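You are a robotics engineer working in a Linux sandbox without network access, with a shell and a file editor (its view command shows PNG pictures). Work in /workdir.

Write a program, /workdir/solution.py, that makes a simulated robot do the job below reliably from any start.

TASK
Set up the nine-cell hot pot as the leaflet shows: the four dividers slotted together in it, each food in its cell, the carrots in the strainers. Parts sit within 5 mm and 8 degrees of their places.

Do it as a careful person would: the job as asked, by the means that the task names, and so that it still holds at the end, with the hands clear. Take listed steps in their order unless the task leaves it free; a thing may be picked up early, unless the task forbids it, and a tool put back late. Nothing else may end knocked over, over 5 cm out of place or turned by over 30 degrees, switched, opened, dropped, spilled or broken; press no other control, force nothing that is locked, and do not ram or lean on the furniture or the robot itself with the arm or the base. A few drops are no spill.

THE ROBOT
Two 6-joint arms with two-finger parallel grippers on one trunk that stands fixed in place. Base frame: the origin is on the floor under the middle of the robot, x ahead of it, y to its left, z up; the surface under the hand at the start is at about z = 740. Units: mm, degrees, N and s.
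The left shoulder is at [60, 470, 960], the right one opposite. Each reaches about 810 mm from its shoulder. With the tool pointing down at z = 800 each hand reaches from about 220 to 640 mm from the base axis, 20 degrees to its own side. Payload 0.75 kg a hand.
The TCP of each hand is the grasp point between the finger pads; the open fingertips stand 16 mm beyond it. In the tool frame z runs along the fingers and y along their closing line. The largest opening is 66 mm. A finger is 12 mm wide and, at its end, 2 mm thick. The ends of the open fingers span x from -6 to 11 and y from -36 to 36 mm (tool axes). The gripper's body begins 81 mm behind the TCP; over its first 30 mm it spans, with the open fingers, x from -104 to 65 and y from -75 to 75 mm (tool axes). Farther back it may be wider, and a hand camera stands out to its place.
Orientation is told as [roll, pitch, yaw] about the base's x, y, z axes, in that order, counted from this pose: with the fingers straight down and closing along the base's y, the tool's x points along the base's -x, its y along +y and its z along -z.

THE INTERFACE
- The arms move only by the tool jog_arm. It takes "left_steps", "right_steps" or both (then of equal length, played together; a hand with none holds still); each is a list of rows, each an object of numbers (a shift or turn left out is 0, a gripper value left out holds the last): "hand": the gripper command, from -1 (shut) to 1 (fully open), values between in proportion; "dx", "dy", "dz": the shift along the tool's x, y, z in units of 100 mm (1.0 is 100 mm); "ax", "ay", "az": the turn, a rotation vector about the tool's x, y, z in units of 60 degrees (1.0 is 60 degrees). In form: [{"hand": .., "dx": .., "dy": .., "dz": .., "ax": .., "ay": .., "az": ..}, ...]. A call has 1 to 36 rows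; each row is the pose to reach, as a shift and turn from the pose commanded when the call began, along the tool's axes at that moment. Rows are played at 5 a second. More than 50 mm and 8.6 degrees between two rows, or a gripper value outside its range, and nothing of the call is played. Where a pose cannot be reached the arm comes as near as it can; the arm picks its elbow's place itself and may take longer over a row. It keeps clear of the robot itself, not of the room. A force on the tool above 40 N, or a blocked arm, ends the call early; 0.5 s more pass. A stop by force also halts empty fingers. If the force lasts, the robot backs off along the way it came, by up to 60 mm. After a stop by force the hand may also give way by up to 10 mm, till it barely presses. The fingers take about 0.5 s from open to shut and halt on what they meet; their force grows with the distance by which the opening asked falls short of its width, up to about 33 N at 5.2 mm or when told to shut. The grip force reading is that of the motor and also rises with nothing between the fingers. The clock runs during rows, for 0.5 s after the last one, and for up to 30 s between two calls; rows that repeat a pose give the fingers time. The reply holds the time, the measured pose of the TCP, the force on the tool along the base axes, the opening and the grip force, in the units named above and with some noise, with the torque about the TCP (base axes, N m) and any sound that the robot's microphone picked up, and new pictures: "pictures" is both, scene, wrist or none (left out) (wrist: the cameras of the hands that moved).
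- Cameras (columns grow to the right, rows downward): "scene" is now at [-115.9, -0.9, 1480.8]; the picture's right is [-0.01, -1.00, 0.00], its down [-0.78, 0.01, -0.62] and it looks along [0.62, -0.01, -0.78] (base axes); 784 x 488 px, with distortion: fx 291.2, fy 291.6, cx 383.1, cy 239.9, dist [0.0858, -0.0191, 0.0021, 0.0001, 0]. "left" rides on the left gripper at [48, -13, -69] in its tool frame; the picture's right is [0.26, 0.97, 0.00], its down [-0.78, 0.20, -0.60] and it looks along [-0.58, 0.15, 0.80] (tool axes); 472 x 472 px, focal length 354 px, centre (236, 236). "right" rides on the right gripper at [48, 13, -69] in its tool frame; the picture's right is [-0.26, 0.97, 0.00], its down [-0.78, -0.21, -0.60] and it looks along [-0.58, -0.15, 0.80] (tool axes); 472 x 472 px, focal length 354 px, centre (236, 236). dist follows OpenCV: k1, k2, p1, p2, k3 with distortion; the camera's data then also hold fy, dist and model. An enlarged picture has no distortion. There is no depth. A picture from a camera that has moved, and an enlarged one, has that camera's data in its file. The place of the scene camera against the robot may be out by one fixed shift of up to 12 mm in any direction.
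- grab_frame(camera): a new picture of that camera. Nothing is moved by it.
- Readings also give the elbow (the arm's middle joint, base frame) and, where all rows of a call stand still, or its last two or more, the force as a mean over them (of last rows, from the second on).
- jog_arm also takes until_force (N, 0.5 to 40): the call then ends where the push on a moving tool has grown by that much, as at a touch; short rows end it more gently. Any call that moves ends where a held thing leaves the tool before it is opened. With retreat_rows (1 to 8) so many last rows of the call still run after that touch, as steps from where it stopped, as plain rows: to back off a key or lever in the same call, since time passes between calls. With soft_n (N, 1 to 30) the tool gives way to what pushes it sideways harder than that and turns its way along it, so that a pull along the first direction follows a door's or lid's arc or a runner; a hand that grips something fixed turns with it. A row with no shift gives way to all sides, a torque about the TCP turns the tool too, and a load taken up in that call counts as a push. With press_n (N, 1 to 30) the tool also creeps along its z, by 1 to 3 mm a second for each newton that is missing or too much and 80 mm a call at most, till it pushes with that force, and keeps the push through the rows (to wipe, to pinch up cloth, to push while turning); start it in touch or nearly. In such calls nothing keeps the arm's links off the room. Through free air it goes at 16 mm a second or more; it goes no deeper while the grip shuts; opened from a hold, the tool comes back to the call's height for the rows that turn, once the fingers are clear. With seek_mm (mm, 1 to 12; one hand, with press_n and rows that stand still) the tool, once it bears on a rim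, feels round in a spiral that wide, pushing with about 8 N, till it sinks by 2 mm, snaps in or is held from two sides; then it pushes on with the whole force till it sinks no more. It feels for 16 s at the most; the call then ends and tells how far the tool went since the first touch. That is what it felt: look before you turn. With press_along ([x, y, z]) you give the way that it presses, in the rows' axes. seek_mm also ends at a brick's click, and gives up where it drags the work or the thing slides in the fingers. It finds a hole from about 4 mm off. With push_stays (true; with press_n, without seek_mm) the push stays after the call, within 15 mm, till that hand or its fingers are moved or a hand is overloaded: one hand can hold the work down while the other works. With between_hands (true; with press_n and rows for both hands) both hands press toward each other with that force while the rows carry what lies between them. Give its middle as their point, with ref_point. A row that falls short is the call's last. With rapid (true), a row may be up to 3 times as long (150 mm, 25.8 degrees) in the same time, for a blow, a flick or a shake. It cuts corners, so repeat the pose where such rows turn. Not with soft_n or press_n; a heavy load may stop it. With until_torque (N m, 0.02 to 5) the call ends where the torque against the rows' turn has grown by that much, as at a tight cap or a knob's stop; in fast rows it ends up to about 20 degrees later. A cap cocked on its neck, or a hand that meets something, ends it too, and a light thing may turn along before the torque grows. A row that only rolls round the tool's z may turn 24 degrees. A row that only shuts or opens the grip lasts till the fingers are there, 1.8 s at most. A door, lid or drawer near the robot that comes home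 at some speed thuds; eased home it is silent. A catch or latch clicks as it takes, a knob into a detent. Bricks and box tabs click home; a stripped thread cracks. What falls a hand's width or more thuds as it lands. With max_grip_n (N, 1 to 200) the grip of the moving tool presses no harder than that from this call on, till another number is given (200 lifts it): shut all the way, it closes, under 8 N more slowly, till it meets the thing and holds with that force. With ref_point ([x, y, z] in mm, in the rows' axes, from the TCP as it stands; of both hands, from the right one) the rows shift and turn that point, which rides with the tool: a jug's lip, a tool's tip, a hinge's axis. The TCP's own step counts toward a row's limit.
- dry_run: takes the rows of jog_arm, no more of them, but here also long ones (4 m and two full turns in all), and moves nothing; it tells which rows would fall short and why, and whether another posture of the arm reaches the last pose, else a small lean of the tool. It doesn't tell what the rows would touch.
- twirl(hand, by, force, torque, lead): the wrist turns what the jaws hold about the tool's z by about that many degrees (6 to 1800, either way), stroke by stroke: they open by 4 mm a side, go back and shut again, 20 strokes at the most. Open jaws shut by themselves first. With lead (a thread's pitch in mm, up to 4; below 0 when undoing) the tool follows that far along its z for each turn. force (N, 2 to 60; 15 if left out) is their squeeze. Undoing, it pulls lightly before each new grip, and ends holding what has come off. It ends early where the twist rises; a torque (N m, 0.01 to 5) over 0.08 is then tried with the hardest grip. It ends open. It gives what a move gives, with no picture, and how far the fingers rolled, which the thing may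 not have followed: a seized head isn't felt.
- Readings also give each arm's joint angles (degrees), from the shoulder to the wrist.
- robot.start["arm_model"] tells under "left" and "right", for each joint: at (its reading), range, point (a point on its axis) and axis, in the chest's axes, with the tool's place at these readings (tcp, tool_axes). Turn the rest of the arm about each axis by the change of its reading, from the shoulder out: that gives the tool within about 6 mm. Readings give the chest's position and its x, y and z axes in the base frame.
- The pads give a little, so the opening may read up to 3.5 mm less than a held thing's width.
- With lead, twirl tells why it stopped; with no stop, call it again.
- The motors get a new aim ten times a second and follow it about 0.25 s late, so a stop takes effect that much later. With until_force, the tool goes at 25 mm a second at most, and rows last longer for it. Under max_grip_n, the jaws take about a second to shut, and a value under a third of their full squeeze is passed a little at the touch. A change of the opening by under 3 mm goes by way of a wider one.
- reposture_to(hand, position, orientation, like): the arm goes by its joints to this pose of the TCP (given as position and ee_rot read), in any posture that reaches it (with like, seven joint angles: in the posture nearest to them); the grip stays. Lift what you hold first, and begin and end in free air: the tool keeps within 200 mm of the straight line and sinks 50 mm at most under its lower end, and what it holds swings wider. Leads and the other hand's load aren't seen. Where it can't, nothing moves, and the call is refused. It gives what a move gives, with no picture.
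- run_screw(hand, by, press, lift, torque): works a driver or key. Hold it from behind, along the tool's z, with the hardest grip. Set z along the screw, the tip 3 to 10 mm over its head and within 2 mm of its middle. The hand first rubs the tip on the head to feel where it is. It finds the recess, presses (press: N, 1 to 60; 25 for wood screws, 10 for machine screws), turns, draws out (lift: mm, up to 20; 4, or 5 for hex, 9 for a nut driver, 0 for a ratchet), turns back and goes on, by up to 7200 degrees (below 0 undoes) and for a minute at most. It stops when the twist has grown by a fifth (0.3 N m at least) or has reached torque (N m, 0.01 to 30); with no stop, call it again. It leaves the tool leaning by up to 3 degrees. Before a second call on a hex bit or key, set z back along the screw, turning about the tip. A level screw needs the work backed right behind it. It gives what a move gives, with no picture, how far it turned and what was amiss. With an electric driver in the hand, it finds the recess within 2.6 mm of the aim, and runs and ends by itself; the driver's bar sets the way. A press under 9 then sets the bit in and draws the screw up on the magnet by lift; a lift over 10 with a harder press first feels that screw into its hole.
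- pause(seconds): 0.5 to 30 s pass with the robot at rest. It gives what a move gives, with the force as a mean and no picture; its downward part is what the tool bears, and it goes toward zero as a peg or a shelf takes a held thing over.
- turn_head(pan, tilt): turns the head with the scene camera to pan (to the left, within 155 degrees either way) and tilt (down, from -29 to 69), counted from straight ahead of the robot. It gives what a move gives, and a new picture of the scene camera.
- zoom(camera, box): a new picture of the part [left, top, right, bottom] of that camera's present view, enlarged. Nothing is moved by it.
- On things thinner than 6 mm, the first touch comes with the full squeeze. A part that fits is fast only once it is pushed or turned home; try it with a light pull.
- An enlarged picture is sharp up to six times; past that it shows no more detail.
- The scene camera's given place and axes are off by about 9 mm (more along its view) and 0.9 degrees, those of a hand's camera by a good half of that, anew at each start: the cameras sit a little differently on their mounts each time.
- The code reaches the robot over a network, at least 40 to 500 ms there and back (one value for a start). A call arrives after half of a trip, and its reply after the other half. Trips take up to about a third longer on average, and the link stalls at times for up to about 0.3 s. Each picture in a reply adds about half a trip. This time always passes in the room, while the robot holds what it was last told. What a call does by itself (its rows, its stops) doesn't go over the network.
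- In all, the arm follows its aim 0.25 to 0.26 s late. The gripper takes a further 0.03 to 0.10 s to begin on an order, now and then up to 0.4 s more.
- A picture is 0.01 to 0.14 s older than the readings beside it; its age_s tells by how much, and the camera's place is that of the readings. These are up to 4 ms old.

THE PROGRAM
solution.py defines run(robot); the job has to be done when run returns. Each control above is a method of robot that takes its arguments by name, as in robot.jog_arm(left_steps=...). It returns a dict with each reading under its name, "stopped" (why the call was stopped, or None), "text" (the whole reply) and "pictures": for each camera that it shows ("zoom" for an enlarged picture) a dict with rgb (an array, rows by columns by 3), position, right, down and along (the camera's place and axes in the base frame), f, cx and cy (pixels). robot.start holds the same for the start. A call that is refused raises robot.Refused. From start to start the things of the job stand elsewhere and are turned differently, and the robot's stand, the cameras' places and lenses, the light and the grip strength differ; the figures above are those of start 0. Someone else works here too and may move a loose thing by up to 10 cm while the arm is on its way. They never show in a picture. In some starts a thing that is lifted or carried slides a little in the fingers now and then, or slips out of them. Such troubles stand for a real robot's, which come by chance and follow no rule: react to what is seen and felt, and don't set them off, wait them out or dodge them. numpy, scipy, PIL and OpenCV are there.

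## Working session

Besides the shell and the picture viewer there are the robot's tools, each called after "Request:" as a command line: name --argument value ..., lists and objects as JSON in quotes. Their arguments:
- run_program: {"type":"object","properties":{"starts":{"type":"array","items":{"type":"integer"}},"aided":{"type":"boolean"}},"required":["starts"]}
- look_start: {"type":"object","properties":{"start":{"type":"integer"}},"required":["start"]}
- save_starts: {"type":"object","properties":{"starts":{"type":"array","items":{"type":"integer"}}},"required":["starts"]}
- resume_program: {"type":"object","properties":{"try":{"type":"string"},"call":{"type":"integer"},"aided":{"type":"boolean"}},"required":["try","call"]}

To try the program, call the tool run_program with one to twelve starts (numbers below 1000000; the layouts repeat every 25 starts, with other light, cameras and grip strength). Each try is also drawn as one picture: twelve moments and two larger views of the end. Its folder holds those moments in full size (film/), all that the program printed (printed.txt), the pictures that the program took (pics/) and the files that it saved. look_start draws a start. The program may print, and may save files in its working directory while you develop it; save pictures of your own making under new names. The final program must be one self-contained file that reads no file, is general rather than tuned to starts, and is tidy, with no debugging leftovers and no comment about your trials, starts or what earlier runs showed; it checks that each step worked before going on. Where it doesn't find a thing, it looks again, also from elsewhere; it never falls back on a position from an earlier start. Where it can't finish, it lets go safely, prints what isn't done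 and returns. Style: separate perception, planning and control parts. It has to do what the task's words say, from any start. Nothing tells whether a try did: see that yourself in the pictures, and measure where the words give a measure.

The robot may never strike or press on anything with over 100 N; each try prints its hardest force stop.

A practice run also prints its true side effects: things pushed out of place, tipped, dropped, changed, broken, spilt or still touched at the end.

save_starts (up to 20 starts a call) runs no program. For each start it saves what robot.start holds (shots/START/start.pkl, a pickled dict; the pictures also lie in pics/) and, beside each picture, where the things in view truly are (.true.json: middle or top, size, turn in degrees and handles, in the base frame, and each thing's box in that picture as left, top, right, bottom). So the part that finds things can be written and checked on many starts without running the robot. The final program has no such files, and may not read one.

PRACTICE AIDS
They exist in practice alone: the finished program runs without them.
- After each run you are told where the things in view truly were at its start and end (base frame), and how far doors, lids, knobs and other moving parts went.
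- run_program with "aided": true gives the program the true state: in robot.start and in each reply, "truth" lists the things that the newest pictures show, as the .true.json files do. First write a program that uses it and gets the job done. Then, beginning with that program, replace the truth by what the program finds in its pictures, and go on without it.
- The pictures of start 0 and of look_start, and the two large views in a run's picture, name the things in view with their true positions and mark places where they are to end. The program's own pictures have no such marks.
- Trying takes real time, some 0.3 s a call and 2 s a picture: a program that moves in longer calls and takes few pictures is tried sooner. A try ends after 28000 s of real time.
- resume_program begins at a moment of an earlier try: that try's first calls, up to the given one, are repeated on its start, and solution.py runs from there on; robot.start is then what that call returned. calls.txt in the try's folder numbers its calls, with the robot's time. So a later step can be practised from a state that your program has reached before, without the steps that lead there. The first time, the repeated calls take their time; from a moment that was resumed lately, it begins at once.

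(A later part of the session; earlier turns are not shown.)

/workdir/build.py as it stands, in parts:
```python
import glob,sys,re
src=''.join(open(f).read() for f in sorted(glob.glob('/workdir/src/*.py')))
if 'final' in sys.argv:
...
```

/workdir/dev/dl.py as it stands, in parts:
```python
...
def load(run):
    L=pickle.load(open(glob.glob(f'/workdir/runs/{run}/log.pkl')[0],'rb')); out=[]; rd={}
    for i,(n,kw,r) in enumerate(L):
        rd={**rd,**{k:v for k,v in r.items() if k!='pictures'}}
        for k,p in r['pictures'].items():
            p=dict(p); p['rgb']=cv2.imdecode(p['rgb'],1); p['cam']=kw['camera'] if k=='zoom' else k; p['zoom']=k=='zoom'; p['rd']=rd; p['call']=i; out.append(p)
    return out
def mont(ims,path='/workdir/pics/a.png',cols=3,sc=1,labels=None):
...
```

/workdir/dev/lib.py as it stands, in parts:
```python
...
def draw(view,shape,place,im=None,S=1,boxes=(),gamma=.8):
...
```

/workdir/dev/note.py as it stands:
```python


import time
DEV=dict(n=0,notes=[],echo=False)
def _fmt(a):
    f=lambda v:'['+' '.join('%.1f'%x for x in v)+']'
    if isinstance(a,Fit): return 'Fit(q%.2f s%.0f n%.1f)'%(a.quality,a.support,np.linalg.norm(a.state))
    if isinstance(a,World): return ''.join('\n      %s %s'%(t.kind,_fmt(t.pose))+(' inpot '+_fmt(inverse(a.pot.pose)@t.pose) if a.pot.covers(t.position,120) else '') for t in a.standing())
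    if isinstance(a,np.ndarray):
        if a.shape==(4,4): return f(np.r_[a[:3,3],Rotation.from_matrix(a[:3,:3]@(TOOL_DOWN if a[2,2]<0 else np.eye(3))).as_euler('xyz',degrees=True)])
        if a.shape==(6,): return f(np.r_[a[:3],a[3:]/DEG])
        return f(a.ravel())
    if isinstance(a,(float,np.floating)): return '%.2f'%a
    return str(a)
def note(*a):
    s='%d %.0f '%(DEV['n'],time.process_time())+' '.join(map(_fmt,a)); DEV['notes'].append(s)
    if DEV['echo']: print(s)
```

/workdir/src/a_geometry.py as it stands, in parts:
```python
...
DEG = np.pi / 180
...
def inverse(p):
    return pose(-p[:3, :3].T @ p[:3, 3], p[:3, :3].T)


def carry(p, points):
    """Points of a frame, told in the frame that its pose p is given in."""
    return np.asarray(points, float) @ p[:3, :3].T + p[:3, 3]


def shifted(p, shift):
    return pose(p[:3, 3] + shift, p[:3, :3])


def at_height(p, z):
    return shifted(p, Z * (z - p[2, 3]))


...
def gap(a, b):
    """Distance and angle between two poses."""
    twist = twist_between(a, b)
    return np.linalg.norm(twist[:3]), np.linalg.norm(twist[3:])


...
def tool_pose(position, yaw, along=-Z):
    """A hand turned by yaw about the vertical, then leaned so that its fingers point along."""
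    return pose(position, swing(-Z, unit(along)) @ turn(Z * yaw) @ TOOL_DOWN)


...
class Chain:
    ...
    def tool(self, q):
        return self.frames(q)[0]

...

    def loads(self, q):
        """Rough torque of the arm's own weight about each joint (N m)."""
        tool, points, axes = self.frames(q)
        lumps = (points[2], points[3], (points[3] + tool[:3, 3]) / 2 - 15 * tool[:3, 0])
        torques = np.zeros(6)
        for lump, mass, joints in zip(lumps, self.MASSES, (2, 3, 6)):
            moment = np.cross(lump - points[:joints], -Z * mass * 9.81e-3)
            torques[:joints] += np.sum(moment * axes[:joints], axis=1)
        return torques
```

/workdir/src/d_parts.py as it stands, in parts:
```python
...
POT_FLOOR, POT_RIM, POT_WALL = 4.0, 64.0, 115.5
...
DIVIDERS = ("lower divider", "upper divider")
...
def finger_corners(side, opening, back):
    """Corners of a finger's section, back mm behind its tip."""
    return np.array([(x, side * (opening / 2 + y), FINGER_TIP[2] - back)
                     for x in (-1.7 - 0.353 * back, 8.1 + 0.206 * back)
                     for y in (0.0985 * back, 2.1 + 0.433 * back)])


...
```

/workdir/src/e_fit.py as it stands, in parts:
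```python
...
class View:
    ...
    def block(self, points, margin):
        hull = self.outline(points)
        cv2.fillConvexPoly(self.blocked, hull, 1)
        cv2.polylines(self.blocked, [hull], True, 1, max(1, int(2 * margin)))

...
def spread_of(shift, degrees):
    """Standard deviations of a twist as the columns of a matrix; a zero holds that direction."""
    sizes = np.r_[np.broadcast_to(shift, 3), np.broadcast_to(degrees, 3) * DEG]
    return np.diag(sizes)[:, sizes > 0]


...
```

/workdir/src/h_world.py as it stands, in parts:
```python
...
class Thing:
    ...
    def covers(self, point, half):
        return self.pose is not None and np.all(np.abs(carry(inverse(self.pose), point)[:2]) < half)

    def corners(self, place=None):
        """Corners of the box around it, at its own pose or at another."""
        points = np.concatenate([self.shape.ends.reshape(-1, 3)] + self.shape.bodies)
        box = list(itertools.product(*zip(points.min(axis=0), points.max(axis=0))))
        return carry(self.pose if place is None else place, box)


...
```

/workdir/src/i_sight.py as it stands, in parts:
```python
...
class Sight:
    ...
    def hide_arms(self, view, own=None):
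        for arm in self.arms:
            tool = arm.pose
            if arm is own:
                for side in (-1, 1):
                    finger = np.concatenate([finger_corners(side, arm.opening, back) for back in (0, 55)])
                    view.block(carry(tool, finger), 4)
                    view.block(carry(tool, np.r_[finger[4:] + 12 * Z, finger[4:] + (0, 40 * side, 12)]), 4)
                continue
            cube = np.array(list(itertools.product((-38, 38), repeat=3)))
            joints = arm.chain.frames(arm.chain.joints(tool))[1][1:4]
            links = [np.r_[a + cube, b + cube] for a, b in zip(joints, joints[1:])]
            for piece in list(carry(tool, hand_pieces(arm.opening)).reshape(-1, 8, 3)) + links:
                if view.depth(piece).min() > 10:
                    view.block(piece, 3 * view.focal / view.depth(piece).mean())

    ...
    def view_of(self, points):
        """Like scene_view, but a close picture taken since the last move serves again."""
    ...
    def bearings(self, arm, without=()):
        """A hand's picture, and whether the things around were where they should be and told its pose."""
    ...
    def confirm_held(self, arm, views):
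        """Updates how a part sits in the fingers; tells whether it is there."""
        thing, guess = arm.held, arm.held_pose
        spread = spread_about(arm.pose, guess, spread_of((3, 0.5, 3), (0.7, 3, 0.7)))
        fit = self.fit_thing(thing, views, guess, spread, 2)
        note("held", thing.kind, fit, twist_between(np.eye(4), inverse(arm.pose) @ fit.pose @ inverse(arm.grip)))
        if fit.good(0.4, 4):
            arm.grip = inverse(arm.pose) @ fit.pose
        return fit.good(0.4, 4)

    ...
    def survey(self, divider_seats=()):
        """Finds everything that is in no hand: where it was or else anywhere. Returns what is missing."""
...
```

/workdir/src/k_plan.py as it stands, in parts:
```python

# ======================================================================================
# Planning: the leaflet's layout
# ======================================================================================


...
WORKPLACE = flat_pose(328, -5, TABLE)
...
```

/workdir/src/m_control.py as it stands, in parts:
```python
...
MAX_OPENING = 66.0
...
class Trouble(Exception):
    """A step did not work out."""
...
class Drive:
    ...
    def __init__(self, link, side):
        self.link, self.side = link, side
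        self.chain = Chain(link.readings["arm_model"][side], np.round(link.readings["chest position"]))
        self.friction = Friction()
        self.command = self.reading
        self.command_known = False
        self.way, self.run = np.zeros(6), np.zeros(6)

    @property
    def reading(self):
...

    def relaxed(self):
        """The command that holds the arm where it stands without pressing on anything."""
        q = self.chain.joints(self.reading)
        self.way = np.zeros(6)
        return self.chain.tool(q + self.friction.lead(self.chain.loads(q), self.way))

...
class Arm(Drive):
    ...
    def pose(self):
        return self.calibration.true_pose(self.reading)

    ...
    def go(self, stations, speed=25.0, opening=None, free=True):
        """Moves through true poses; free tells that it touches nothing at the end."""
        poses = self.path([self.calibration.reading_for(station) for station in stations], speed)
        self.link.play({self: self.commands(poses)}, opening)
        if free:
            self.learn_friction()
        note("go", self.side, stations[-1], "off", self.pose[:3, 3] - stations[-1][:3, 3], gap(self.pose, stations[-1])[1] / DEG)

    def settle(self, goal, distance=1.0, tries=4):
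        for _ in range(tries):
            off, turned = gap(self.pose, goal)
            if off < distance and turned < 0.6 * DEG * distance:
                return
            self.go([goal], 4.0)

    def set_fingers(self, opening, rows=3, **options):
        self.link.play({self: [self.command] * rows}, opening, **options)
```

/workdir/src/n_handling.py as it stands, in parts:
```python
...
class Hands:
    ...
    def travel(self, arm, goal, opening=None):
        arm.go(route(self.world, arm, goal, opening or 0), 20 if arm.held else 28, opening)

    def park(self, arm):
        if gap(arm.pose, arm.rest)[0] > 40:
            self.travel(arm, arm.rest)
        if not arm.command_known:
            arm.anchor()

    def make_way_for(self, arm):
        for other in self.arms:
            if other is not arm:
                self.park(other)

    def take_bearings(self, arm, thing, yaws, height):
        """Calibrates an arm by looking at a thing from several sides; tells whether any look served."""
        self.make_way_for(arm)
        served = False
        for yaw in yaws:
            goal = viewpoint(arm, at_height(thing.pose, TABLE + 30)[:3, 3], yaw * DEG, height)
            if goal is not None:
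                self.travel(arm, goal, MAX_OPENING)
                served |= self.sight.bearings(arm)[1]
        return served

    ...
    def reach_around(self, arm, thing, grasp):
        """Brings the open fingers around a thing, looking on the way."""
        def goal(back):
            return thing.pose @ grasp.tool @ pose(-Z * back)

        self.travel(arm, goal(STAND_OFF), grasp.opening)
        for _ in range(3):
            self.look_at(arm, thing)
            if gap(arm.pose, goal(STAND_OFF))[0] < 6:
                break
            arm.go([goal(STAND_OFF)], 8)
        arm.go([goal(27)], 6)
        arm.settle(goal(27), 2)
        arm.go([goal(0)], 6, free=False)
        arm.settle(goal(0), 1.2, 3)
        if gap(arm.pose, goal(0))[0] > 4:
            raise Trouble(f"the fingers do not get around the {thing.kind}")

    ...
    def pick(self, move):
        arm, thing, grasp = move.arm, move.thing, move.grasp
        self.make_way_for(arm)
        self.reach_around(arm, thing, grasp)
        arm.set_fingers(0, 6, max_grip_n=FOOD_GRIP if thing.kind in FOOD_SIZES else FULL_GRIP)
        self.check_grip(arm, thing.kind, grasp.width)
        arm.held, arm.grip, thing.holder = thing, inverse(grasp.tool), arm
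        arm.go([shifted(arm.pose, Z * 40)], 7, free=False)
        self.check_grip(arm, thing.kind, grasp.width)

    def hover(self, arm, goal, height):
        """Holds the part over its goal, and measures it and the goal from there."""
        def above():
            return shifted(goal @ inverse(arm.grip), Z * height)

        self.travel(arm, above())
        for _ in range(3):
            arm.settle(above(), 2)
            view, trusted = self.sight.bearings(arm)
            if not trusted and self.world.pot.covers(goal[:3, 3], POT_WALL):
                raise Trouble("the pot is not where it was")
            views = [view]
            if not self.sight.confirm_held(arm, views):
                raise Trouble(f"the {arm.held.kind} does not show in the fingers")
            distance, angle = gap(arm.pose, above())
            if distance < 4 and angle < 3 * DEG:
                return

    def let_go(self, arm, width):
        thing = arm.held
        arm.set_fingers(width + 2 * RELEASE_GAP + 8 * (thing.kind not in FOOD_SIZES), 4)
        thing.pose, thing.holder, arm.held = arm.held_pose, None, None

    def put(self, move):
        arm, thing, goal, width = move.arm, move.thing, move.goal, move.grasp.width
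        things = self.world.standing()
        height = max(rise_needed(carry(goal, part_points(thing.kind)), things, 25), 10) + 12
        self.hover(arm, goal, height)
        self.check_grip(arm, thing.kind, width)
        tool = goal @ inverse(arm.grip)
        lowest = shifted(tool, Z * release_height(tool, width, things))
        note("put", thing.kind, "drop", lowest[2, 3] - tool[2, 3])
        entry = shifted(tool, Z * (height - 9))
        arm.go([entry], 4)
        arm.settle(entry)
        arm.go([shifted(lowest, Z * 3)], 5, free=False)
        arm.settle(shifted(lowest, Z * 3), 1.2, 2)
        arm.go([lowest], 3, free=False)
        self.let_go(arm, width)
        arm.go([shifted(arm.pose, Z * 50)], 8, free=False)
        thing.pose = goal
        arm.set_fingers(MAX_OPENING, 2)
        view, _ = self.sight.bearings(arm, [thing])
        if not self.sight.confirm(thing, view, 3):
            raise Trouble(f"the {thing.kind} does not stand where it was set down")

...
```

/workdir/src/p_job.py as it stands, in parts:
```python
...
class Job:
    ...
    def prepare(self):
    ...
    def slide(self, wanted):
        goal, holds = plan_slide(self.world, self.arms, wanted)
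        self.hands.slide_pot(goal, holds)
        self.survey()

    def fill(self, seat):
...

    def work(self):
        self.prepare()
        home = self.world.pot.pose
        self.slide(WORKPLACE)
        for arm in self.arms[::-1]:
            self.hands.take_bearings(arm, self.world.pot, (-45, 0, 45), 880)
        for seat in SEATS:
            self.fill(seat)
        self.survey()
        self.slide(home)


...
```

```bash
cd /workdir; grep -v -e standing -e '^   ' runs/012_start0/notes.txt; echo; echo; grep -v -e '^   ' runs/012_start5/notes.txt | awk '$1>14'
```

```text
2 0 go left [300.0 480.0 1000.0 0.0 0.0 -30.0] off [1.5 -1.3 -0.6] 0.36
3 1 mount left Fit(q0.90 s41 n1.5)
5 1 go right [300.0 -480.0 1000.0 0.0 0.0 30.0] off [0.4 -0.6 0.9] 0.45
6 1 mount right Fit(q0.78 s34 n0.8)
8 3 search Fit(q0.66 s87 n1.1) Fit(q0.39 s53 n3.7) Fit(q0.24 s36 n0.9) Fit(q0.27 s35 n2.2) Fit(q0.26 s35 n3.0)
10 4 vessel pot Fit(q0.71 s135 n0.0) [-0.1 -0.1 0.0 -0.0 -0.0 0.0]
10 5 search Fit(q0.73 s32 n0.2) Fit(q0.59 s11 n0.8) Fit(q0.42 s18 n0.4) Fit(q0.45 s20 n1.3) Fit(q0.48 s24 n0.5)
11 6 vessel tray Fit(q0.78 s46 n0.1) [0.4 0.0 0.0 0.0 0.0 0.1]
11 9 search Fit(q0.60 s109 n0.6) Fit(q0.46 s86 n0.8) Fit(q0.36 s65 n1.3) Fit(q0.23 s44 n1.0) Fit(q0.38 s65 n4.9)
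14 21 missing []
14 21 world 
15 21 go left [481.4 357.8 910.0 0.0 0.0 -48.7] off [-0.3 0.3 -0.2] 0.11
16 22 bearings left Fit(q0.58 s185 n2.1) [1.3 3.4 -1.4 -3.8 0.6 1.8]
17 22 go left [482.0 239.8 910.0 0.0 0.0 21.3] off [-1.6 0.0 0.3] 0.34
18 22 bearings left Fit(q0.62 s166 n1.3) [-0.3 0.2 1.5 0.5 -0.1 -0.0]
19 22 go left [449.5 82.0 900.0 0.0 0.0 -42.5] off [0.2 -0.3 -0.2] 0.27
20 23 bearings left Fit(q0.71 s132 n0.8) [0.8 0.4 0.4 0.1 -0.0 -0.0]
21 23 go left [300.0 480.0 1000.0 0.0 0.0 -30.0] off [-0.6 1.3 -0.7] 0.25
22 23 go right [394.5 -211.5 910.0 0.0 0.0 -2.9] off [0.2 -1.0 -0.7] 0.38
23 24 bearings right Fit(q0.73 s219 n1.7) [-2.7 1.6 2.7 2.6 -0.5 -2.1]
24 24 go right [428.4 -330.6 910.0 0.0 0.0 67.1] off [0.7 0.8 -0.2] 0.17
25 24 bearings right Fit(q0.66 s202 n0.8) [0.8 0.5 0.2 0.2 -0.3 -0.0]
26 24 go right [432.6 -27.3 900.0 -0.0 -5.0 46.9] off [-0.1 -0.2 1.1] 0.10
27 25 bearings right Fit(q0.59 s130 n1.8) [-1.7 0.0 -2.0 0.0 0.4 0.1]
28 25 go right [300.0 -480.0 1000.0 0.0 0.0 30.0] off [0.6 -1.1 -0.2] 0.16
29 25 go left [464.0 153.1 845.0 0.0 0.0 -1.0] off [-1.0 -0.7 -0.6] 0.27
30 25 bearings left Fit(q0.28 s23 n1.5) [0.5 0.7 1.0 -0.0 0.2 0.3]


15 22 go left [463.5 357.7 910.0 0.0 0.0 -48.6] off [-0.5 0.9 1.1] 0.24
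16 23 bearings left Fit(q0.55 s176 n4.4) [-5.1 17.0 -0.1 -6.0 1.5 4.7]
17 23 go left [472.6 236.7 910.0 0.0 0.0 21.4] off [0.5 0.1 -1.0] 0.19
18 23 bearings left Fit(q0.60 s156 n2.6) [-4.3 -0.6 0.0 0.0 1.0 0.3]
19 23 go left [440.7 72.3 900.0 0.0 0.0 -43.1] off [0.9 1.3 -0.3] 0.16
20 23 bearings left Fit(q0.67 s141 n0.8) [-0.3 1.0 -0.2 -0.0 0.3 0.1]
21 23 go left [300.0 480.0 1000.0 0.0 0.0 -30.0] off [-1.4 0.3 -0.5] 0.32
22 23 go right [412.2 -206.1 910.0 0.0 0.0 -4.1] off [-0.2 0.5 1.5] 0.23
23 24 bearings right Fit(q0.79 s233 n3.9) [-14.6 11.4 0.4 -0.6 -0.0 -0.8]
24 25 go right [445.2 -333.6 910.0 0.0 0.0 65.9] off [-0.6 -0.8 1.8] 0.23
25 25 bearings right Fit(q0.72 s222 n1.9) [0.1 2.1 2.8 0.1 -0.6 -0.1]
26 25 go right [437.2 -23.4 900.0 0.0 0.0 46.8] off [-0.7 1.0 0.4] 0.11
27 25 bearings right Fit(q0.74 s147 n1.0) [-1.4 0.0 -1.1 0.1 0.1 0.1]
28 25 go right [300.0 -480.0 1000.0 0.0 0.0 30.0] off [-1.1 1.3 -0.9] 0.15
29 25 go left [464.6 149.7 845.0 0.0 0.0 -2.9] off [-0.2 0.6 0.3] 0.29
30 25 bearings left Fit(q0.71 s60 n0.5) [-0.3 -0.1 -0.2 0.0 0.1 -0.0]
31 25 go left [464.6 149.7 827.0 0.0 0.0 -2.9] off [-0.1 0.3 -2.4] 0.37
32 25 go left [464.6 149.7 827.0 0.0 0.0 -2.9] off [-0.5 0.0 -2.8] 0.25
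33 26 go left [464.6 149.7 827.0 0.0 0.0 -2.9] off [-1.3 0.8 -2.5] 0.53
34 26 go left [464.6 149.7 827.0 0.0 0.0 -2.9] off [-0.8 0.1 -1.1] 0.35
35 26 go left [464.6 149.7 800.0 0.0 0.0 -2.9] off [0.3 0.6 0.2] 0.12
36 26 go right [453.0 -81.0 845.0 0.0 0.0 -2.9] off [0.9 -1.9 0.1] 0.14
37 26 bearings right Fit(q0.62 s92 n1.3) [-1.3 0.6 -0.4 0.2 0.1 0.1]
38 26 go right [453.0 -81.0 827.0 0.0 0.0 -2.9] off [-1.5 -0.0 -2.7] 0.38
39 26 go right [453.0 -81.0 827.0 0.0 0.0 -2.9] off [0.2 -0.1 -0.5] 0.20
40 26 go right [453.0 -81.0 800.0 0.0 0.0 -2.9] off [1.9 -1.9 0.6] 0.48
41 26 go right [453.0 -81.0 800.0 0.0 0.0 -2.9] off [-1.1 0.5 -1.2] 0.19
42 26 go right [453.0 -81.0 800.0 0.0 0.0 -2.9] off [0.1 -0.5 -0.7] 0.52
43 26 grip pot 2.70 33.50
43 26 grip pot 2.70 33.50
44 26 slid left 2.70 [333.4 -4.8 740.8 -0.2 -0.3 0.0] [328.0 -5.0 740.0 0.0 0.0 0.0]
44 26 slid right 2.70 [333.1 -4.9 741.1 0.2 -0.5 -0.1] [328.0 -5.0 740.0 0.0 0.0 0.0]
47 26 go left [261.1 111.8 848.0 0.2 -0.1 0.0] off [0.7 -0.6 -1.1] 0.52
48 26 go left [300.0 480.0 1000.0 0.0 0.0 -30.0] off [1.5 -0.9 -1.5] 0.41
49 26 go right [260.8 -119.7 849.9 0.3 0.0 -0.5] off [-0.8 -0.8 -1.9] 0.16
50 26 go right [300.0 -480.0 1000.0 0.0 0.0 30.0] off [-1.2 -0.5 -2.9] 0.47
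51 26 vessel pot Fit(q0.67 s130 n0.8) [-0.5 2.4 0.0 -0.0 0.0 -0.2]
52 27 vessel tray Fit(q0.72 s234 n0.0) [0.1 -0.0 0.0 0.0 0.0 0.0]
53 27 vessel rack Fit(q0.60 s174 n0.0) [0.0 0.0 0.0 0.0 0.0 -0.0]
53 27 standing lower divider Fit(q0.56 s41 n0.3) 1 [-0.2 -0.2 0.2 -0.0 0.1 0.0]
53 27 standing lower divider Fit(q0.70 s41 n1.3) 1 [-0.1 -0.4 -0.4 -1.4 0.1 0.0]
53 28 standing upper divider Fit(q0.69 s50 n0.1) 1 [-0.1 -0.0 0.0 -0.0 0.0 0.0]
53 28 standing upper divider Fit(q0.57 s41 n0.2) 1 [0.2 0.1 -0.1 0.1 0.0 -0.0]
54 28 standing strainer Fit(q0.60 s43 n0.0) 1.00 [-0.1 -0.0 0.0 0.0 0.0 -0.0]
54 28 standing strainer Fit(q0.60 s43 n0.0) 0.91 [-0.0 0.0 0.0 0.0 0.0 -0.0]
54 28 standing tofu Fit(q0.82 s22 n0.1) 0.86 [-0.0 -0.0 0.0 0.0 0.0 0.2]
54 28 standing tofu Fit(q0.84 s23 n0.0) 0.76 [-0.0 0.0 0.0 0.0 0.0 0.1]
54 28 standing corn Fit(q0.73 s23 n0.0) 0.83 [-0.0 -0.0 0.0 0.0 0.0 0.0]
54 28 standing corn Fit(q0.76 s17 n0.1) 0.70 [-0.2 -0.0 0.0 0.0 0.0 0.0]
54 28 standing soup Fit(q0.68 s20 n0.0) 0.81 [0.0 0.0 0.0 0.0 0.0 -0.1]
54 28 standing carrot Fit(q0.76 s19 n0.0) 0.79 [0.0 0.0 0.0 0.0 0.0 0.0]
54 28 standing carrot Fit(q0.76 s21 n0.0) 0.71 [-0.0 0.0 0.0 0.0 0.0 0.0]
54 28 standing mushroom Fit(q0.62 s20 n0.0) 0.72 [0.0 -0.0 0.0 0.0 0.0 0.1]
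54 28 standing mushroom Fit(q0.61 s22 n0.0) 0.68 [-0.0 -0.0 0.0 0.0 0.0 -0.2]
54 28 missing []
54 28 world 
55 28 go right [240.2 0.7 880.0 0.0 0.0 14.8] off [-0.3 -1.0 0.4] 0.16
56 28 bearings right Fit(q0.72 s86 n0.9) [-0.5 1.7 -0.2 -0.0 0.2 0.0]
57 29 go right [265.0 -65.5 880.0 0.0 0.0 59.8] off [1.2 -0.6 -1.0] 0.26
58 29 bearings right Fit(q0.74 s118 n1.1) [-0.2 -0.2 -0.6 -0.4 0.1 0.0]
59 29 go right [329.3 -94.8 880.0 0.0 0.0 104.8] off [0.6 -0.2 -0.2] 0.15
60 29 bearings right Fit(q0.73 s93 n0.7) [-0.5 0.4 0.1 0.1 0.1 0.0]
61 29 go right [300.0 -480.0 1000.0 0.0 0.0 30.0] off [0.3 0.1 1.5] 0.10
62 29 go left [327.3 80.9 880.0 0.0 0.0 -105.0] off [-0.6 -0.5 1.1] 0.09
63 29 bearings left Fit(q0.72 s87 n0.7) [1.1 -0.3 -0.2 0.0 0.1 -0.0]
64 29 go left [269.9 52.8 880.0 0.0 0.0 -60.0] off [-0.2 0.8 -2.2] 0.51
65 30 bearings left Fit(q0.68 s146 n0.4) [0.1 0.1 -0.3 -0.1 0.1 0.0]
66 30 go left [249.2 -7.7 880.0 0.0 0.0 -15.0] off [0.5 -0.1 -0.3] 0.15
67 30 bearings left Fit(q0.71 s107 n0.7) [-0.1 0.6 -0.3 -0.1 0.1 0.0]
67 30 move the lower divider at cell (+0.5, +0) left 0.13 [566.2 355.1 776.6 0.3 -0.0 -12.8] [2.8 -0.0 25.0 0.0 0.0 -0.0] [370.5 -2.6 771.0 0.0 0.0 -90.3]
68 30 go left [568.9 354.2 846.6 0.3 -0.0 -12.8] off [1.0 -1.3 0.5] 0.24
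69 30 bearings left Fit(q0.56 s21 n1.6) [0.4 -0.3 -1.1 -0.5 0.1 -0.0]
69 30 standing lower divider Fit(q0.61 s29 n1.2) 1 [-1.2 0.9 -0.0 0.9 -0.0 0.1]
70 30 go left [567.7 354.5 828.6 1.2 -0.0 -12.6] off [1.4 0.1 2.7] 0.27
71 30 go left [567.7 354.5 828.6 1.2 -0.0 -12.6] off [0.5 -0.9 0.3] 0.13
72 30 go left [567.8 355.1 801.6 1.2 -0.0 -12.6] off [0.1 0.1 -0.0] 0.50
73 30 grip lower divider 1.60 33.10
74 30 go left [567.3 355.2 840.8 0.8 0.2 -12.8] off [-1.7 1.3 -5.7] 0.68
74 30 grip lower divider 1.60 32.90
75 30 go left [370.5 -5.4 868.0 0.0 0.0 -90.3] off [-1.6 2.5 -5.7] 0.77
76 30 go left [370.5 -5.4 868.0 0.0 0.0 -90.3] off [1.0 -0.1 1.3] 0.31
77 31 bearings left Fit(q0.32 s16 n0.5) [-0.1 0.3 0.2 0.1 -0.0 -0.1]
```

View /workdir/runs/012_start5/film.png

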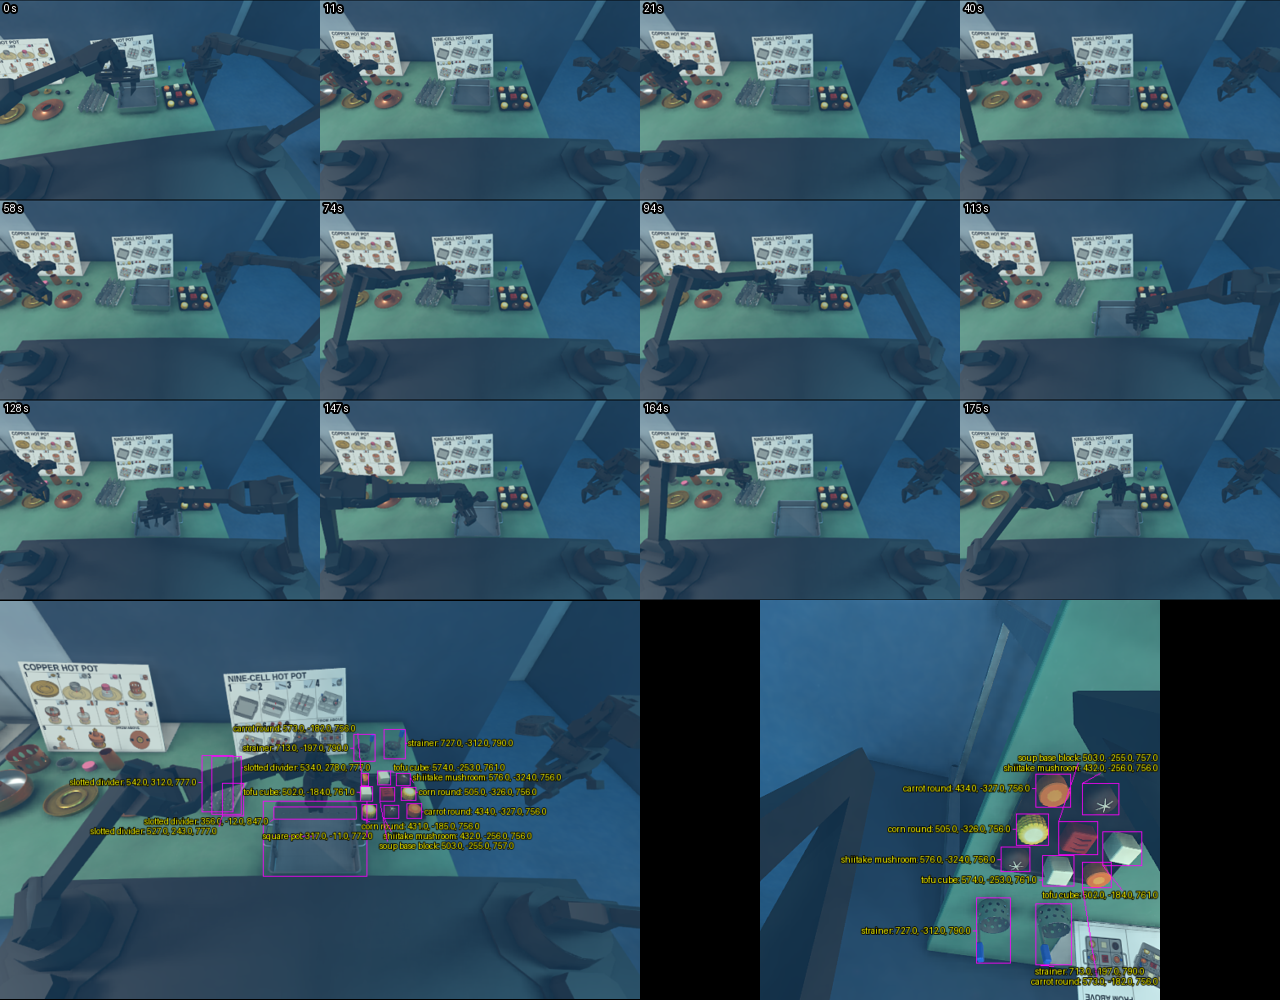

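```bash
cd /workdir/dev && cat > replay.py <<'E'
"""replay.py RUN [first last]: replays a try's log; draws the fits made at these calls."""
from hv import *
class End(Exception): pass
class Replay:
    Refused=KeyError
    def __init__(s,run):
        s.L=pickle.load(open(f'/workdir/runs/{run}/log.pkl','rb')); s.i=0; s.start=s.get(0); s.last=s.start
    def get(s,i):
        r=dict(s.L[i][2]); r['pictures']={k:dict(p,rgb=cv2.imdecode(p['rgb'],1)) for k,p in r['pictures'].items()}; DEV['n']=i; return r
    def __getattr__(s,n):
        def f(**kw):
            if s.i+1>=len(s.L): raise End
            if n=='jog_arm' and s.L[s.i+1][0]!=n: print('   (extra jog)'); return s.last
            acc={}
            while True:
                s.i+=1
                if s.i>=len(s.L) or s.i>DEV.get('last',1e9): raise End
                r=s.get(s.i); acc.update(r)
                if s.L[s.i][0]=='jog_arm': s.last=r
                if s.L[s.i][0]==n: return acc
                print('   (skipped',s.i,s.L[s.i][0],')')
        return f
if __name__=='__main__':
    run=sys.argv[1]; want=list(map(int,sys.argv[2:])); ims=[]; lab=[]; _fs=fit_shape; import lib
    def fs(views,shape,guess,spread,boxes=(),effort=1):
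        f=_fs(views,shape,guess,spread,boxes,effort)
        if DEV['n'] in want:
            for v in views: ims.append(draw(v,shape,f.pose,boxes=boxes,S=1.5,gamma=.7)); lab.append('%d %s'%(DEV['n'],lib._fmt(f)))
        return f
    lib.fit_shape=fs; DEV['last']=max(want or [1e9]); DEV['echo']=not want
    try: lib.run(Replay(run))
    except (End,Trouble) as e: print('end',e)
    if ims: mont(ims,cols=min(len(ims),2),labels=lab)
E
time python replay.py 012_start5 69 77
```

```text
end the pot is not where it was
real	0m28.774s
user	0m29.152s
sys	0m0.620s
```

View /workdir/pics/a.png

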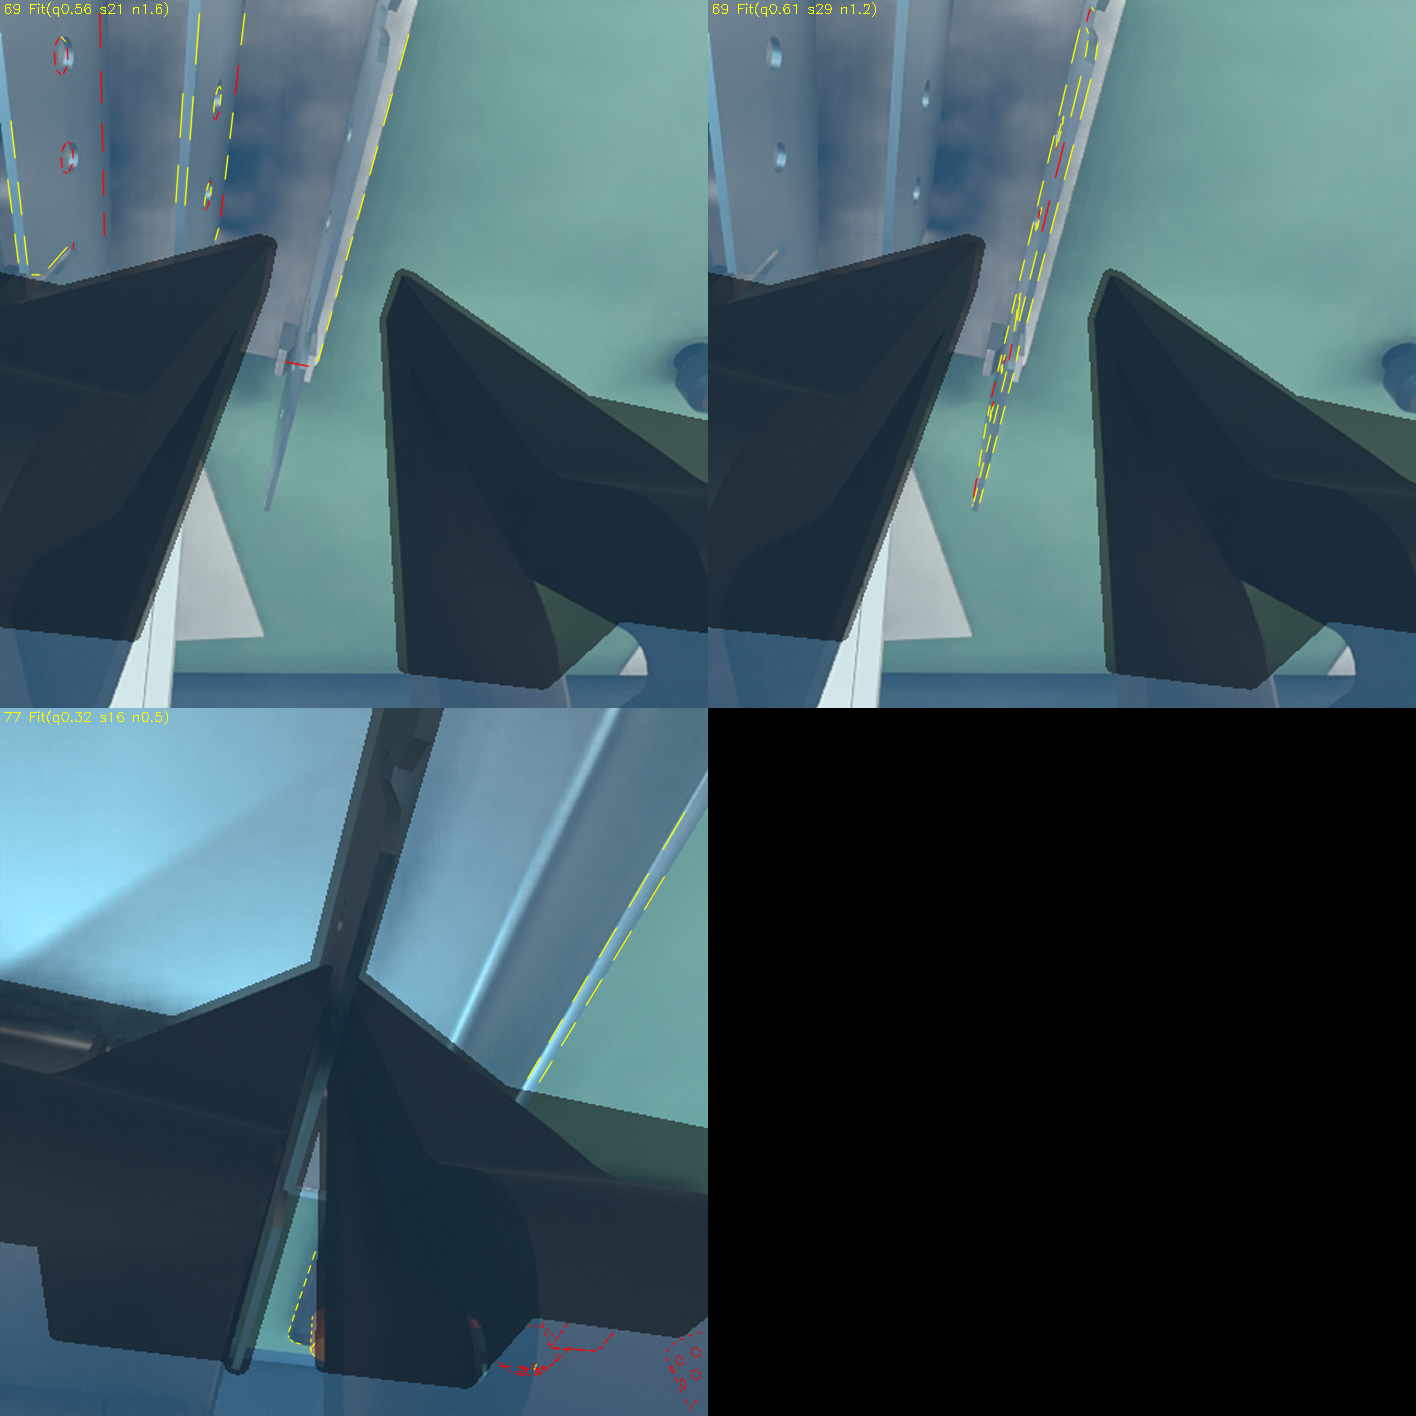

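```bash
cd /workdir && python - <<'E'
def sub(p,*pairs):
    p='/workdir/src/'+p; s=open(p).read()
    for a,b in zip(pairs[::2],pairs[1::2]):
        assert a in s,(p,a); s=s.replace(a,b)
    open(p,'w').write(s)
sub('i_sight.py','''                    finger = np.concatenate([finger_corners(side, arm.opening, back) for back in (0, 55)])
                    view.block(carry(tool, finger), 4)
                    view.block(carry(tool, np.r_[finger[4:] + 12 * Z, finger[4:] + (0, 40 * side, 12)]), 4)
''','''                    tip, knuckle, root = (finger_corners(side, arm.opening, back) for back in (0, 55, 80))
                    base = np.r_[knuckle + 12 * Z, root]
                    view.block(carry(tool, np.r_[tip, knuckle]), 4)
                    view.block(carry(tool, np.r_[base, base + 40 * side * Y]), 4)
''',
'spread_of((3, 0.5, 3), (0.7, 3, 0.7))','spread_of((3, 1.2, 3), (0.8, 3, 0.8))')
sub('a_geometry.py','def loads(self, q):','def loads(self, q, payload):',"of the arm's own weight about","of the arm's own weight and its payload (kg) about",
'- 15 * tool[:3, 0])','- 15 * tool[:3, 0], tool[:3, 3])','zip(lumps, self.MASSES, (2, 3, 6))','zip(lumps, (*self.MASSES, payload), (2, 3, 6, 6))')
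sub('m_control.py','self.chain.loads(','self.loads(','''    def relaxed(self):''','''    def loads(self, q):
        return self.chain.loads(q, self.payload)

    def relaxed(self):''','''        self.way, self.run = np.zeros(6), np.zeros(6)
''','''        self.way, self.run = np.zeros(6), np.zeros(6)
        self.payload = 0.0
''','''    def settle(self, goal, distance=1.0, tries=4):
        for _ in range(tries):
            off, turned = gap(self.pose, goal)
            if off < distance and turned < 0.6 * DEG * distance:
                return
            self.go([goal], 4.0)
''','''    def settle(self, goal, distance=1.0, height=3.0, tries=4):
        """Corrects until the hand is that near the goal; a miss in height below the given one is left."""
        for _ in range(tries):
            aim = at_height(goal, self.pose[2, 3]) if abs(self.pose[2, 3] - goal[2, 3]) < height else goal
            off, turned = gap(self.pose, aim)
            if off < distance and turned < 0.6 * DEG * distance:
                return
            self.go([aim], 4.0, free=False)

    def take(self, thing, grip):
        self.held, self.grip, thing.holder = thing, grip, self
        self.payload = 0.25 if thing.kind in DIVIDERS else 0.04

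    def give_up(self):
        self.held.pose, self.held.holder = self.held_pose, None
        self.held, self.payload = None, 0.0
''')
sub('n_handling.py','''        arm.settle(goal(27), 2)
''','''        arm.settle(goal(27), 2, 5)
''','arm.settle(goal(0), 1.2, 3)','arm.settle(goal(0), 1.3, 1.5, 3)',
'arm.held, arm.grip, thing.holder = thing, inverse(grasp.tool), arm','arm.take(thing, inverse(grasp.tool))',
'''        thing.pose, thing.holder, arm.held = arm.held_pose, None, None
''','''        arm.give_up()
''','arm.settle(shifted(lowest, Z * 3), 1.2, 2)','arm.settle(shifted(lowest, Z * 3), 1.2, 3, 2)',
'''    def make_way_for(self, arm):
        for other in self.arms:
            if other is not arm:
                self.park(other)
''','''    def other(self, arm):
        return self.arms[1 - self.arms.index(arm)]

    def watch_pot(self, arm):
        goal = watchpoint(arm, self.world.pot)
        if gap(arm.pose, goal)[0] > 20:
            self.travel(arm, goal, MAX_OPENING)
''','''        self.make_way_for(arm)
        served''','''        self.park(self.other(arm))
        served''','''        self.make_way_for(arm)
        self.reach''','''        (self.watch_pot if thing.kind in DIVIDERS else self.park)(self.other(arm))
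        self.reach''',
'''            view, trusted = self.sight.bearings(arm)
            if not trusted and self.world.pot.covers(goal[:3, 3], POT_WALL):
                raise Trouble("the pot is not where it was")
            views = [view]
''','''            watched = arm.held.kind in DIVIDERS
            view, trusted = self.sight.bearings(self.other(arm) if watched else arm)
            if not trusted and self.world.pot.covers(goal[:3, 3], POT_WALL):
                raise Trouble("the pot is not where it was")
            views = [view] + ([self.sight.view_of(arm.held.corners(arm.held_pose))] if watched else [])
''','arm.settle(above(), 2)','arm.settle(above(), 2.5, 4)')
sub('k_plan.py','''

# ======================================================================================
# Planning: grasps''','''

def watchpoint(arm, pot):
    """A pose beside the pot from which one hand's camera sees what the other hand holds over it."""
    side = np.sign(arm.chain.shoulder[1])
    return pot.pose @ tool_pose((0, side * 235, 175), -side * 90 * DEG, (0, -side * 0.6, -1))


# ======================================================================================
# Planning: grasps''')
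open('/workdir/dev/ed.py','w').write('''def sub(p,*pairs):
    p='/workdir/src/'+p; s=open(p).read()
    for a,b in zip(pairs[::2],pairs[1::2]):
        assert a in s,(p,a); s=s.replace(a,b)
    open(p,'w').write(s)
''')
sub('p_job.py','''    def work(self):
        self.prepare()
        home = self.world.pot.pose
        self.slide(WORKPLACE)
''','''    def attempt(self, step, *arguments):
        for _ in range(2):
            try:
                return step(*arguments)
            except Trouble as trouble:
                print(trouble)
                note("TROUBLE", trouble)
                for arm in self.arms:
                    if arm.held and arm.opening > 0.6:
                        raise
                    if arm.held:
                        arm.give_up()
                    arm.set_fingers(min(arm.opening + 8, MAX_OPENING))
                self.survey()

    def work(self):
        self.prepare()
        home = self.world.pot.pose
        self.attempt(self.slide, WORKPLACE)
''','self.fill(seat)','self.attempt(self.fill, seat)')
E
sed -i "s/s='%d %.0f '%(DEV\['n'\],time.process_time())/s='%d %.0f\/%.0f '%(DEV['n'],time.process_time(),time.time()-DEV['t0'])/; s/DEV=dict(n=0,/DEV=dict(t0=time.time(),n=0,/" dev/note.py
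python build.py
```

```text
1919 lines
```

Request:
run_program --starts '[0,5,1]' --aided true

```text
start 0: the program ran to its end; ended at 413 s after 185 calls; force stops 0; side effects: gp strainer1 is still touched; gp strainer1 does not stay where it was left; picture: runs/013_start0/film.png
truly, at the start (base frame, mm): square pot middle [532.0, 32.0, 772.0], turned -91.0 degrees; slotted divider middle [577.0, 346.0, 777.0], turned -13.0 degrees; slotted divider middle [560.0, 278.0, 777.0], turned -13.0 degrees; slotted divider middle [569.0, 312.0, 777.0], turned -13.0 degrees; slotted divider middle [552.0, 244.0, 777.0], turned -13.0 degrees; strainer middle [691.0, -206.0, 790.0], turned -84.0 degrees; strainer middle [687.0, -310.0, 790.0], turned -66.0 degrees; corn round middle [428.0, -176.0, 756.0], turned -101.0 degrees; corn round middle [492.0, -322.0, 756.0], turned -91.0 degrees; tofu cube middle [499.0, -180.0, 761.0], turned -95.0 degrees; tofu cube middle [567.0, -254.0, 761.0], turned -87.0 degrees; shiitake mushroom middle [425.0, -247.0, 756.0], turned -99.0 degrees; shiitake mushroom middle [563.0, -325.0, 756.0], turned -85.0 degrees; carrot round middle [421.0, -318.0, 756.0], turned -97.0 degrees; carrot round middle [570.0, -183.0, 756.0], turned -89.0 degrees; soup base block middle [496.0, -251.0, 757.0], turned -93.0 degrees
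truly, at the end (base frame, mm): square pot middle [330.0, -2.0, 772.0], turned -90.0 degrees; slotted divider middle [368.0, -2.0, 771.0], turned -90.0 degrees; slotted divider middle [292.0, -3.0, 771.0], turned -90.0 degrees; slotted divider middle [329.0, -40.0, 771.0], turned 1.0 degrees; slotted divider middle [329.0, 36.0, 771.0], turned 0.0 degrees; strainer middle [691.0, -206.0, 790.0], turned -84.0 degrees; strainer middle [329.0, 75.0, 860.0], turned 91.0 degrees; corn round middle [428.0, -176.0, 756.0], turned -101.0 degrees; corn round middle [492.0, -322.0, 756.0], turned -91.0 degrees; tofu cube middle [499.0, -180.0, 761.0], turned -95.0 degrees; tofu cube middle [567.0, -254.0, 761.0], turned -87.0 degrees; shiitake mushroom middle [425.0, -247.0, 756.0], turned -99.0 degrees; shiitake mushroom middle [563.0, -325.0, 756.0], turned -85.0 degrees; carrot round middle [421.0, -318.0, 756.0], turned -97.0 degrees; carrot round middle [570.0, -183.0, 756.0], turned -89.0 degrees; soup base block middle [496.0, -251.0, 757.0], turned -93.0 degrees
the fingers do not get around the strainer
the pot is not where it was
Traceback (most recent call last):
  File "solution.py", line 1917, in run
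    try: _run(robot)
         ~~~~^^^^^^^
  File "solution.py", line 1880, in run
    Job(robot).work()
    ~~~~~~~~~~~~~~~^^
  File "solution.py", line 1874, in work
    self.attempt(self.fill, seat)
    ~~~~~~~~~~~~^^^^^^^^^^^^^^^^^
  File "solution.py", line 1855, in attempt
    return step(*arguments)
  File "solution.py", line 1850, in fill
    self.hands.put(move)
    ~~~~~~~~~~~~~~^^^^^^
  File "solution.py", line 1764, in put
    self.hover(arm, goal, height)
    ~~~~~~~~~~^^^^^^^^^^^^^^^^^^^
  File "solution.py", line 1747, in hover
    raise Trouble("the pot is not where it was")
<run_path>.Trouble: the pot is not where it was

start 5: the program ran to its end; ended at 365 s after 165 calls; force stops 0; side effects: gp strainer1 is still touched; picture: runs/013_start5/film.png
truly, at the start (base frame, mm): square pot middle [514.0, 22.0, 772.0], turned -93.0 degrees; slotted divider middle [550.0, 346.0, 777.0], turned -13.0 degrees; slotted divider middle [534.0, 277.0, 777.0], turned -13.0 degrees; slotted divider middle [542.0, 312.0, 777.0], turned -13.0 degrees; slotted divider middle [527.0, 243.0, 777.0], turned -13.0 degrees; strainer middle [713.0, -197.0, 790.0], turned -84.0 degrees; strainer middle [727.0, -312.0, 790.0], turned -61.0 degrees; corn round middle [431.0, -185.0, 756.0], turned -97.0 degrees; corn round middle [505.0, -326.0, 756.0], turned -87.0 degrees; tofu cube middle [502.0, -184.0, 761.0], turned -91.0 degrees; tofu cube middle [574.0, -253.0, 761.0], turned -83.0 degrees; shiitake mushroom middle [432.0, -256.0, 756.0], turned -95.0 degrees; shiitake mushroom middle [576.0, -324.0, 756.0], turned -81.0 degrees; carrot round middle [434.0, -327.0, 756.0], turned -93.0 degrees; carrot round middle [573.0, -182.0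, 756.0], turned -85.0 degrees; soup base block middle [503.0, -255.0, 757.0], turned -89.0 degrees
truly, at the end (base frame, mm): square pot middle [317.0, -14.0, 772.0], turned -90.0 degrees; slotted divider middle [355.0, -13.0, 771.0], turned -91.0 degrees; slotted divider middle [279.0, -13.0, 771.0], turned -90.0 degrees; slotted divider middle [316.0, -52.0, 771.0], turned -1.0 degrees; slotted divider middle [316.0, 24.0, 771.0], turned -1.0 degrees; strainer middle [713.0, -197.0, 790.0], turned -84.0 degrees; strainer middle [318.0, 66.0, 867.0], turned 89.0 degrees; corn round middle [431.0, -185.0, 756.0], turned -97.0 degrees; tofu cube middle [502.0, -184.0, 761.0], turned -91.0 degrees; tofu cube middle [574.0, -253.0, 761.0], turned -83.0 degrees; shiitake mushroom middle [432.0, -256.0, 756.0], turned -95.0 degrees; shiitake mushroom middle [576.0, -324.0, 756.0], turned -81.0 degrees; carrot round middle [573.0, -182.0, 756.0], turned -85.0 degrees; soup base block middle [503.0, -255.0, 757.0], turned -89.0 degrees; divider rack middle [538.0, 295.0, 754.0], turned -103.0 degrees; ring lid middle [503.0, 573.0, 755.0], turned -90.0 degrees
the pot is not where it was
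Traceback (most recent call last):
  File "solution.py", line 1917, in run
    try: _run(robot)
         ~~~~^^^^^^^
  File "solution.py", line 1880, in run
    Job(robot).work()
    ~~~~~~~~~~~~~~~^^
  File "solution.py", line 1874, in work
    self.attempt(self.fill, seat)
    ~~~~~~~~~~~~^^^^^^^^^^^^^^^^^
  File "solution.py", line 1855, in attempt
    return step(*arguments)
  File "solution.py", line 1850, in fill
    self.hands.put(move)
    ~~~~~~~~~~~~~~^^^^^^
  File "solution.py", line 1764, in put
    self.hover(arm, goal, height)
    ~~~~~~~~~~^^^^^^^^^^^^^^^^^^^
  File "solution.py", line 1747, in hover
    raise Trouble("the pot is not where it was")
<run_path>.Trouble: the pot is not where it was

start 1: the program ran to its end; ended at 178 s after 77 calls; force stops 0; side effects: gp divider2 is still touched; picture: runs/013_start1/film.png
truly, at the start (base frame, mm): square pot middle [573.0, 27.0, 772.0], turned -85.0 degrees; slotted divider middle [518.0, 352.0, 777.0], turned 28.0 degrees; slotted divider middle [551.0, 290.0, 777.0], turned 28.0 degrees; slotted divider middle [535.0, 321.0, 777.0], turned 28.0 degrees; slotted divider middle [568.0, 260.0, 777.0], turned 28.0 degrees; strainer middle [671.0, -199.0, 790.0], turned -94.0 degrees; strainer middle [674.0, -336.0, 790.0], turned -63.0 degrees; corn round middle [421.0, -187.0, 756.0], turned -101.0 degrees; corn round middle [486.0, -332.0, 756.0], turned -91.0 degrees; tofu cube middle [492.0, -190.0, 761.0], turned -95.0 degrees; tofu cube middle [560.0, -264.0, 761.0], turned -87.0 degrees; shiitake mushroom middle [418.0, -258.0, 756.0], turned -99.0 degrees; shiitake mushroom middle [557.0, -335.0, 756.0], turned -85.0 degrees; carrot round middle [415.0, -329.0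, 756.0], turned -97.0 degrees; carrot round middle [563.0, -194.0, 756.0], turned -89.0 degrees; soup base block middle [489.0, -261.0, 757.0], turned -93.0 degrees
truly, at the end (base frame, mm): square pot middle [370.0, 60.0, 772.0], turned -90.0 degrees; slotted divider middle [518.0, 352.0, 777.0], turned 28.0 degrees; slotted divider middle [551.0, 290.0, 777.0], turned 28.0 degrees; slotted divider middle [358.0, -10.0, 839.0], turned -90.0 degrees; slotted divider middle [568.0, 260.0, 777.0], turned 28.0 degrees; strainer middle [671.0, -199.0, 790.0], turned -94.0 degrees; strainer middle [674.0, -336.0, 790.0], turned -63.0 degrees; corn round middle [421.0, -187.0, 756.0], turned -101.0 degrees; corn round middle [486.0, -332.0, 756.0], turned -91.0 degrees; tofu cube middle [492.0, -190.0, 761.0], turned -95.0 degrees; tofu cube middle [560.0, -264.0, 761.0], turned -87.0 degrees; shiitake mushroom middle [418.0, -258.0, 756.0], turned -99.0 degrees; shiitake mushroom middle [557.0, -335.0, 756.0], turned -85.0 degrees; carrot round middle [563.0, -194.0, 756.0], turned -89.0 degrees; soup base block middle [489.0, -261.0, 757.0], turned -93.0 degrees; food tray middle [489.0, -261.0, 745.0], turned -93.0 degrees
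the pot is not where it was
Traceback (most recent call last):
  File "solution.py", line 1917, in run
    try: _run(robot)
         ~~~~^^^^^^^
  File "solution.py", line 1880, in run
    Job(robot).work()
    ~~~~~~~~~~~~~~~^^
  File "solution.py", line 1874, in work
    self.attempt(self.fill, seat)
    ~~~~~~~~~~~~^^^^^^^^^^^^^^^^^
  File "solution.py", line 1855, in attempt
    return step(*arguments)
  File "solution.py", line 1850, in fill
    self.hands.put(move)
    ~~~~~~~~~~~~~~^^^^^^
  File "solution.py", line 1764, in put
    self.hover(arm, goal, height)
    ~~~~~~~~~~^^^^^^^^^^^^^^^^^^^
  File "solution.py", line 1747, in hover
    raise Trouble("the pot is not where it was")
<run_path>.Trouble: the pot is not where it was
```

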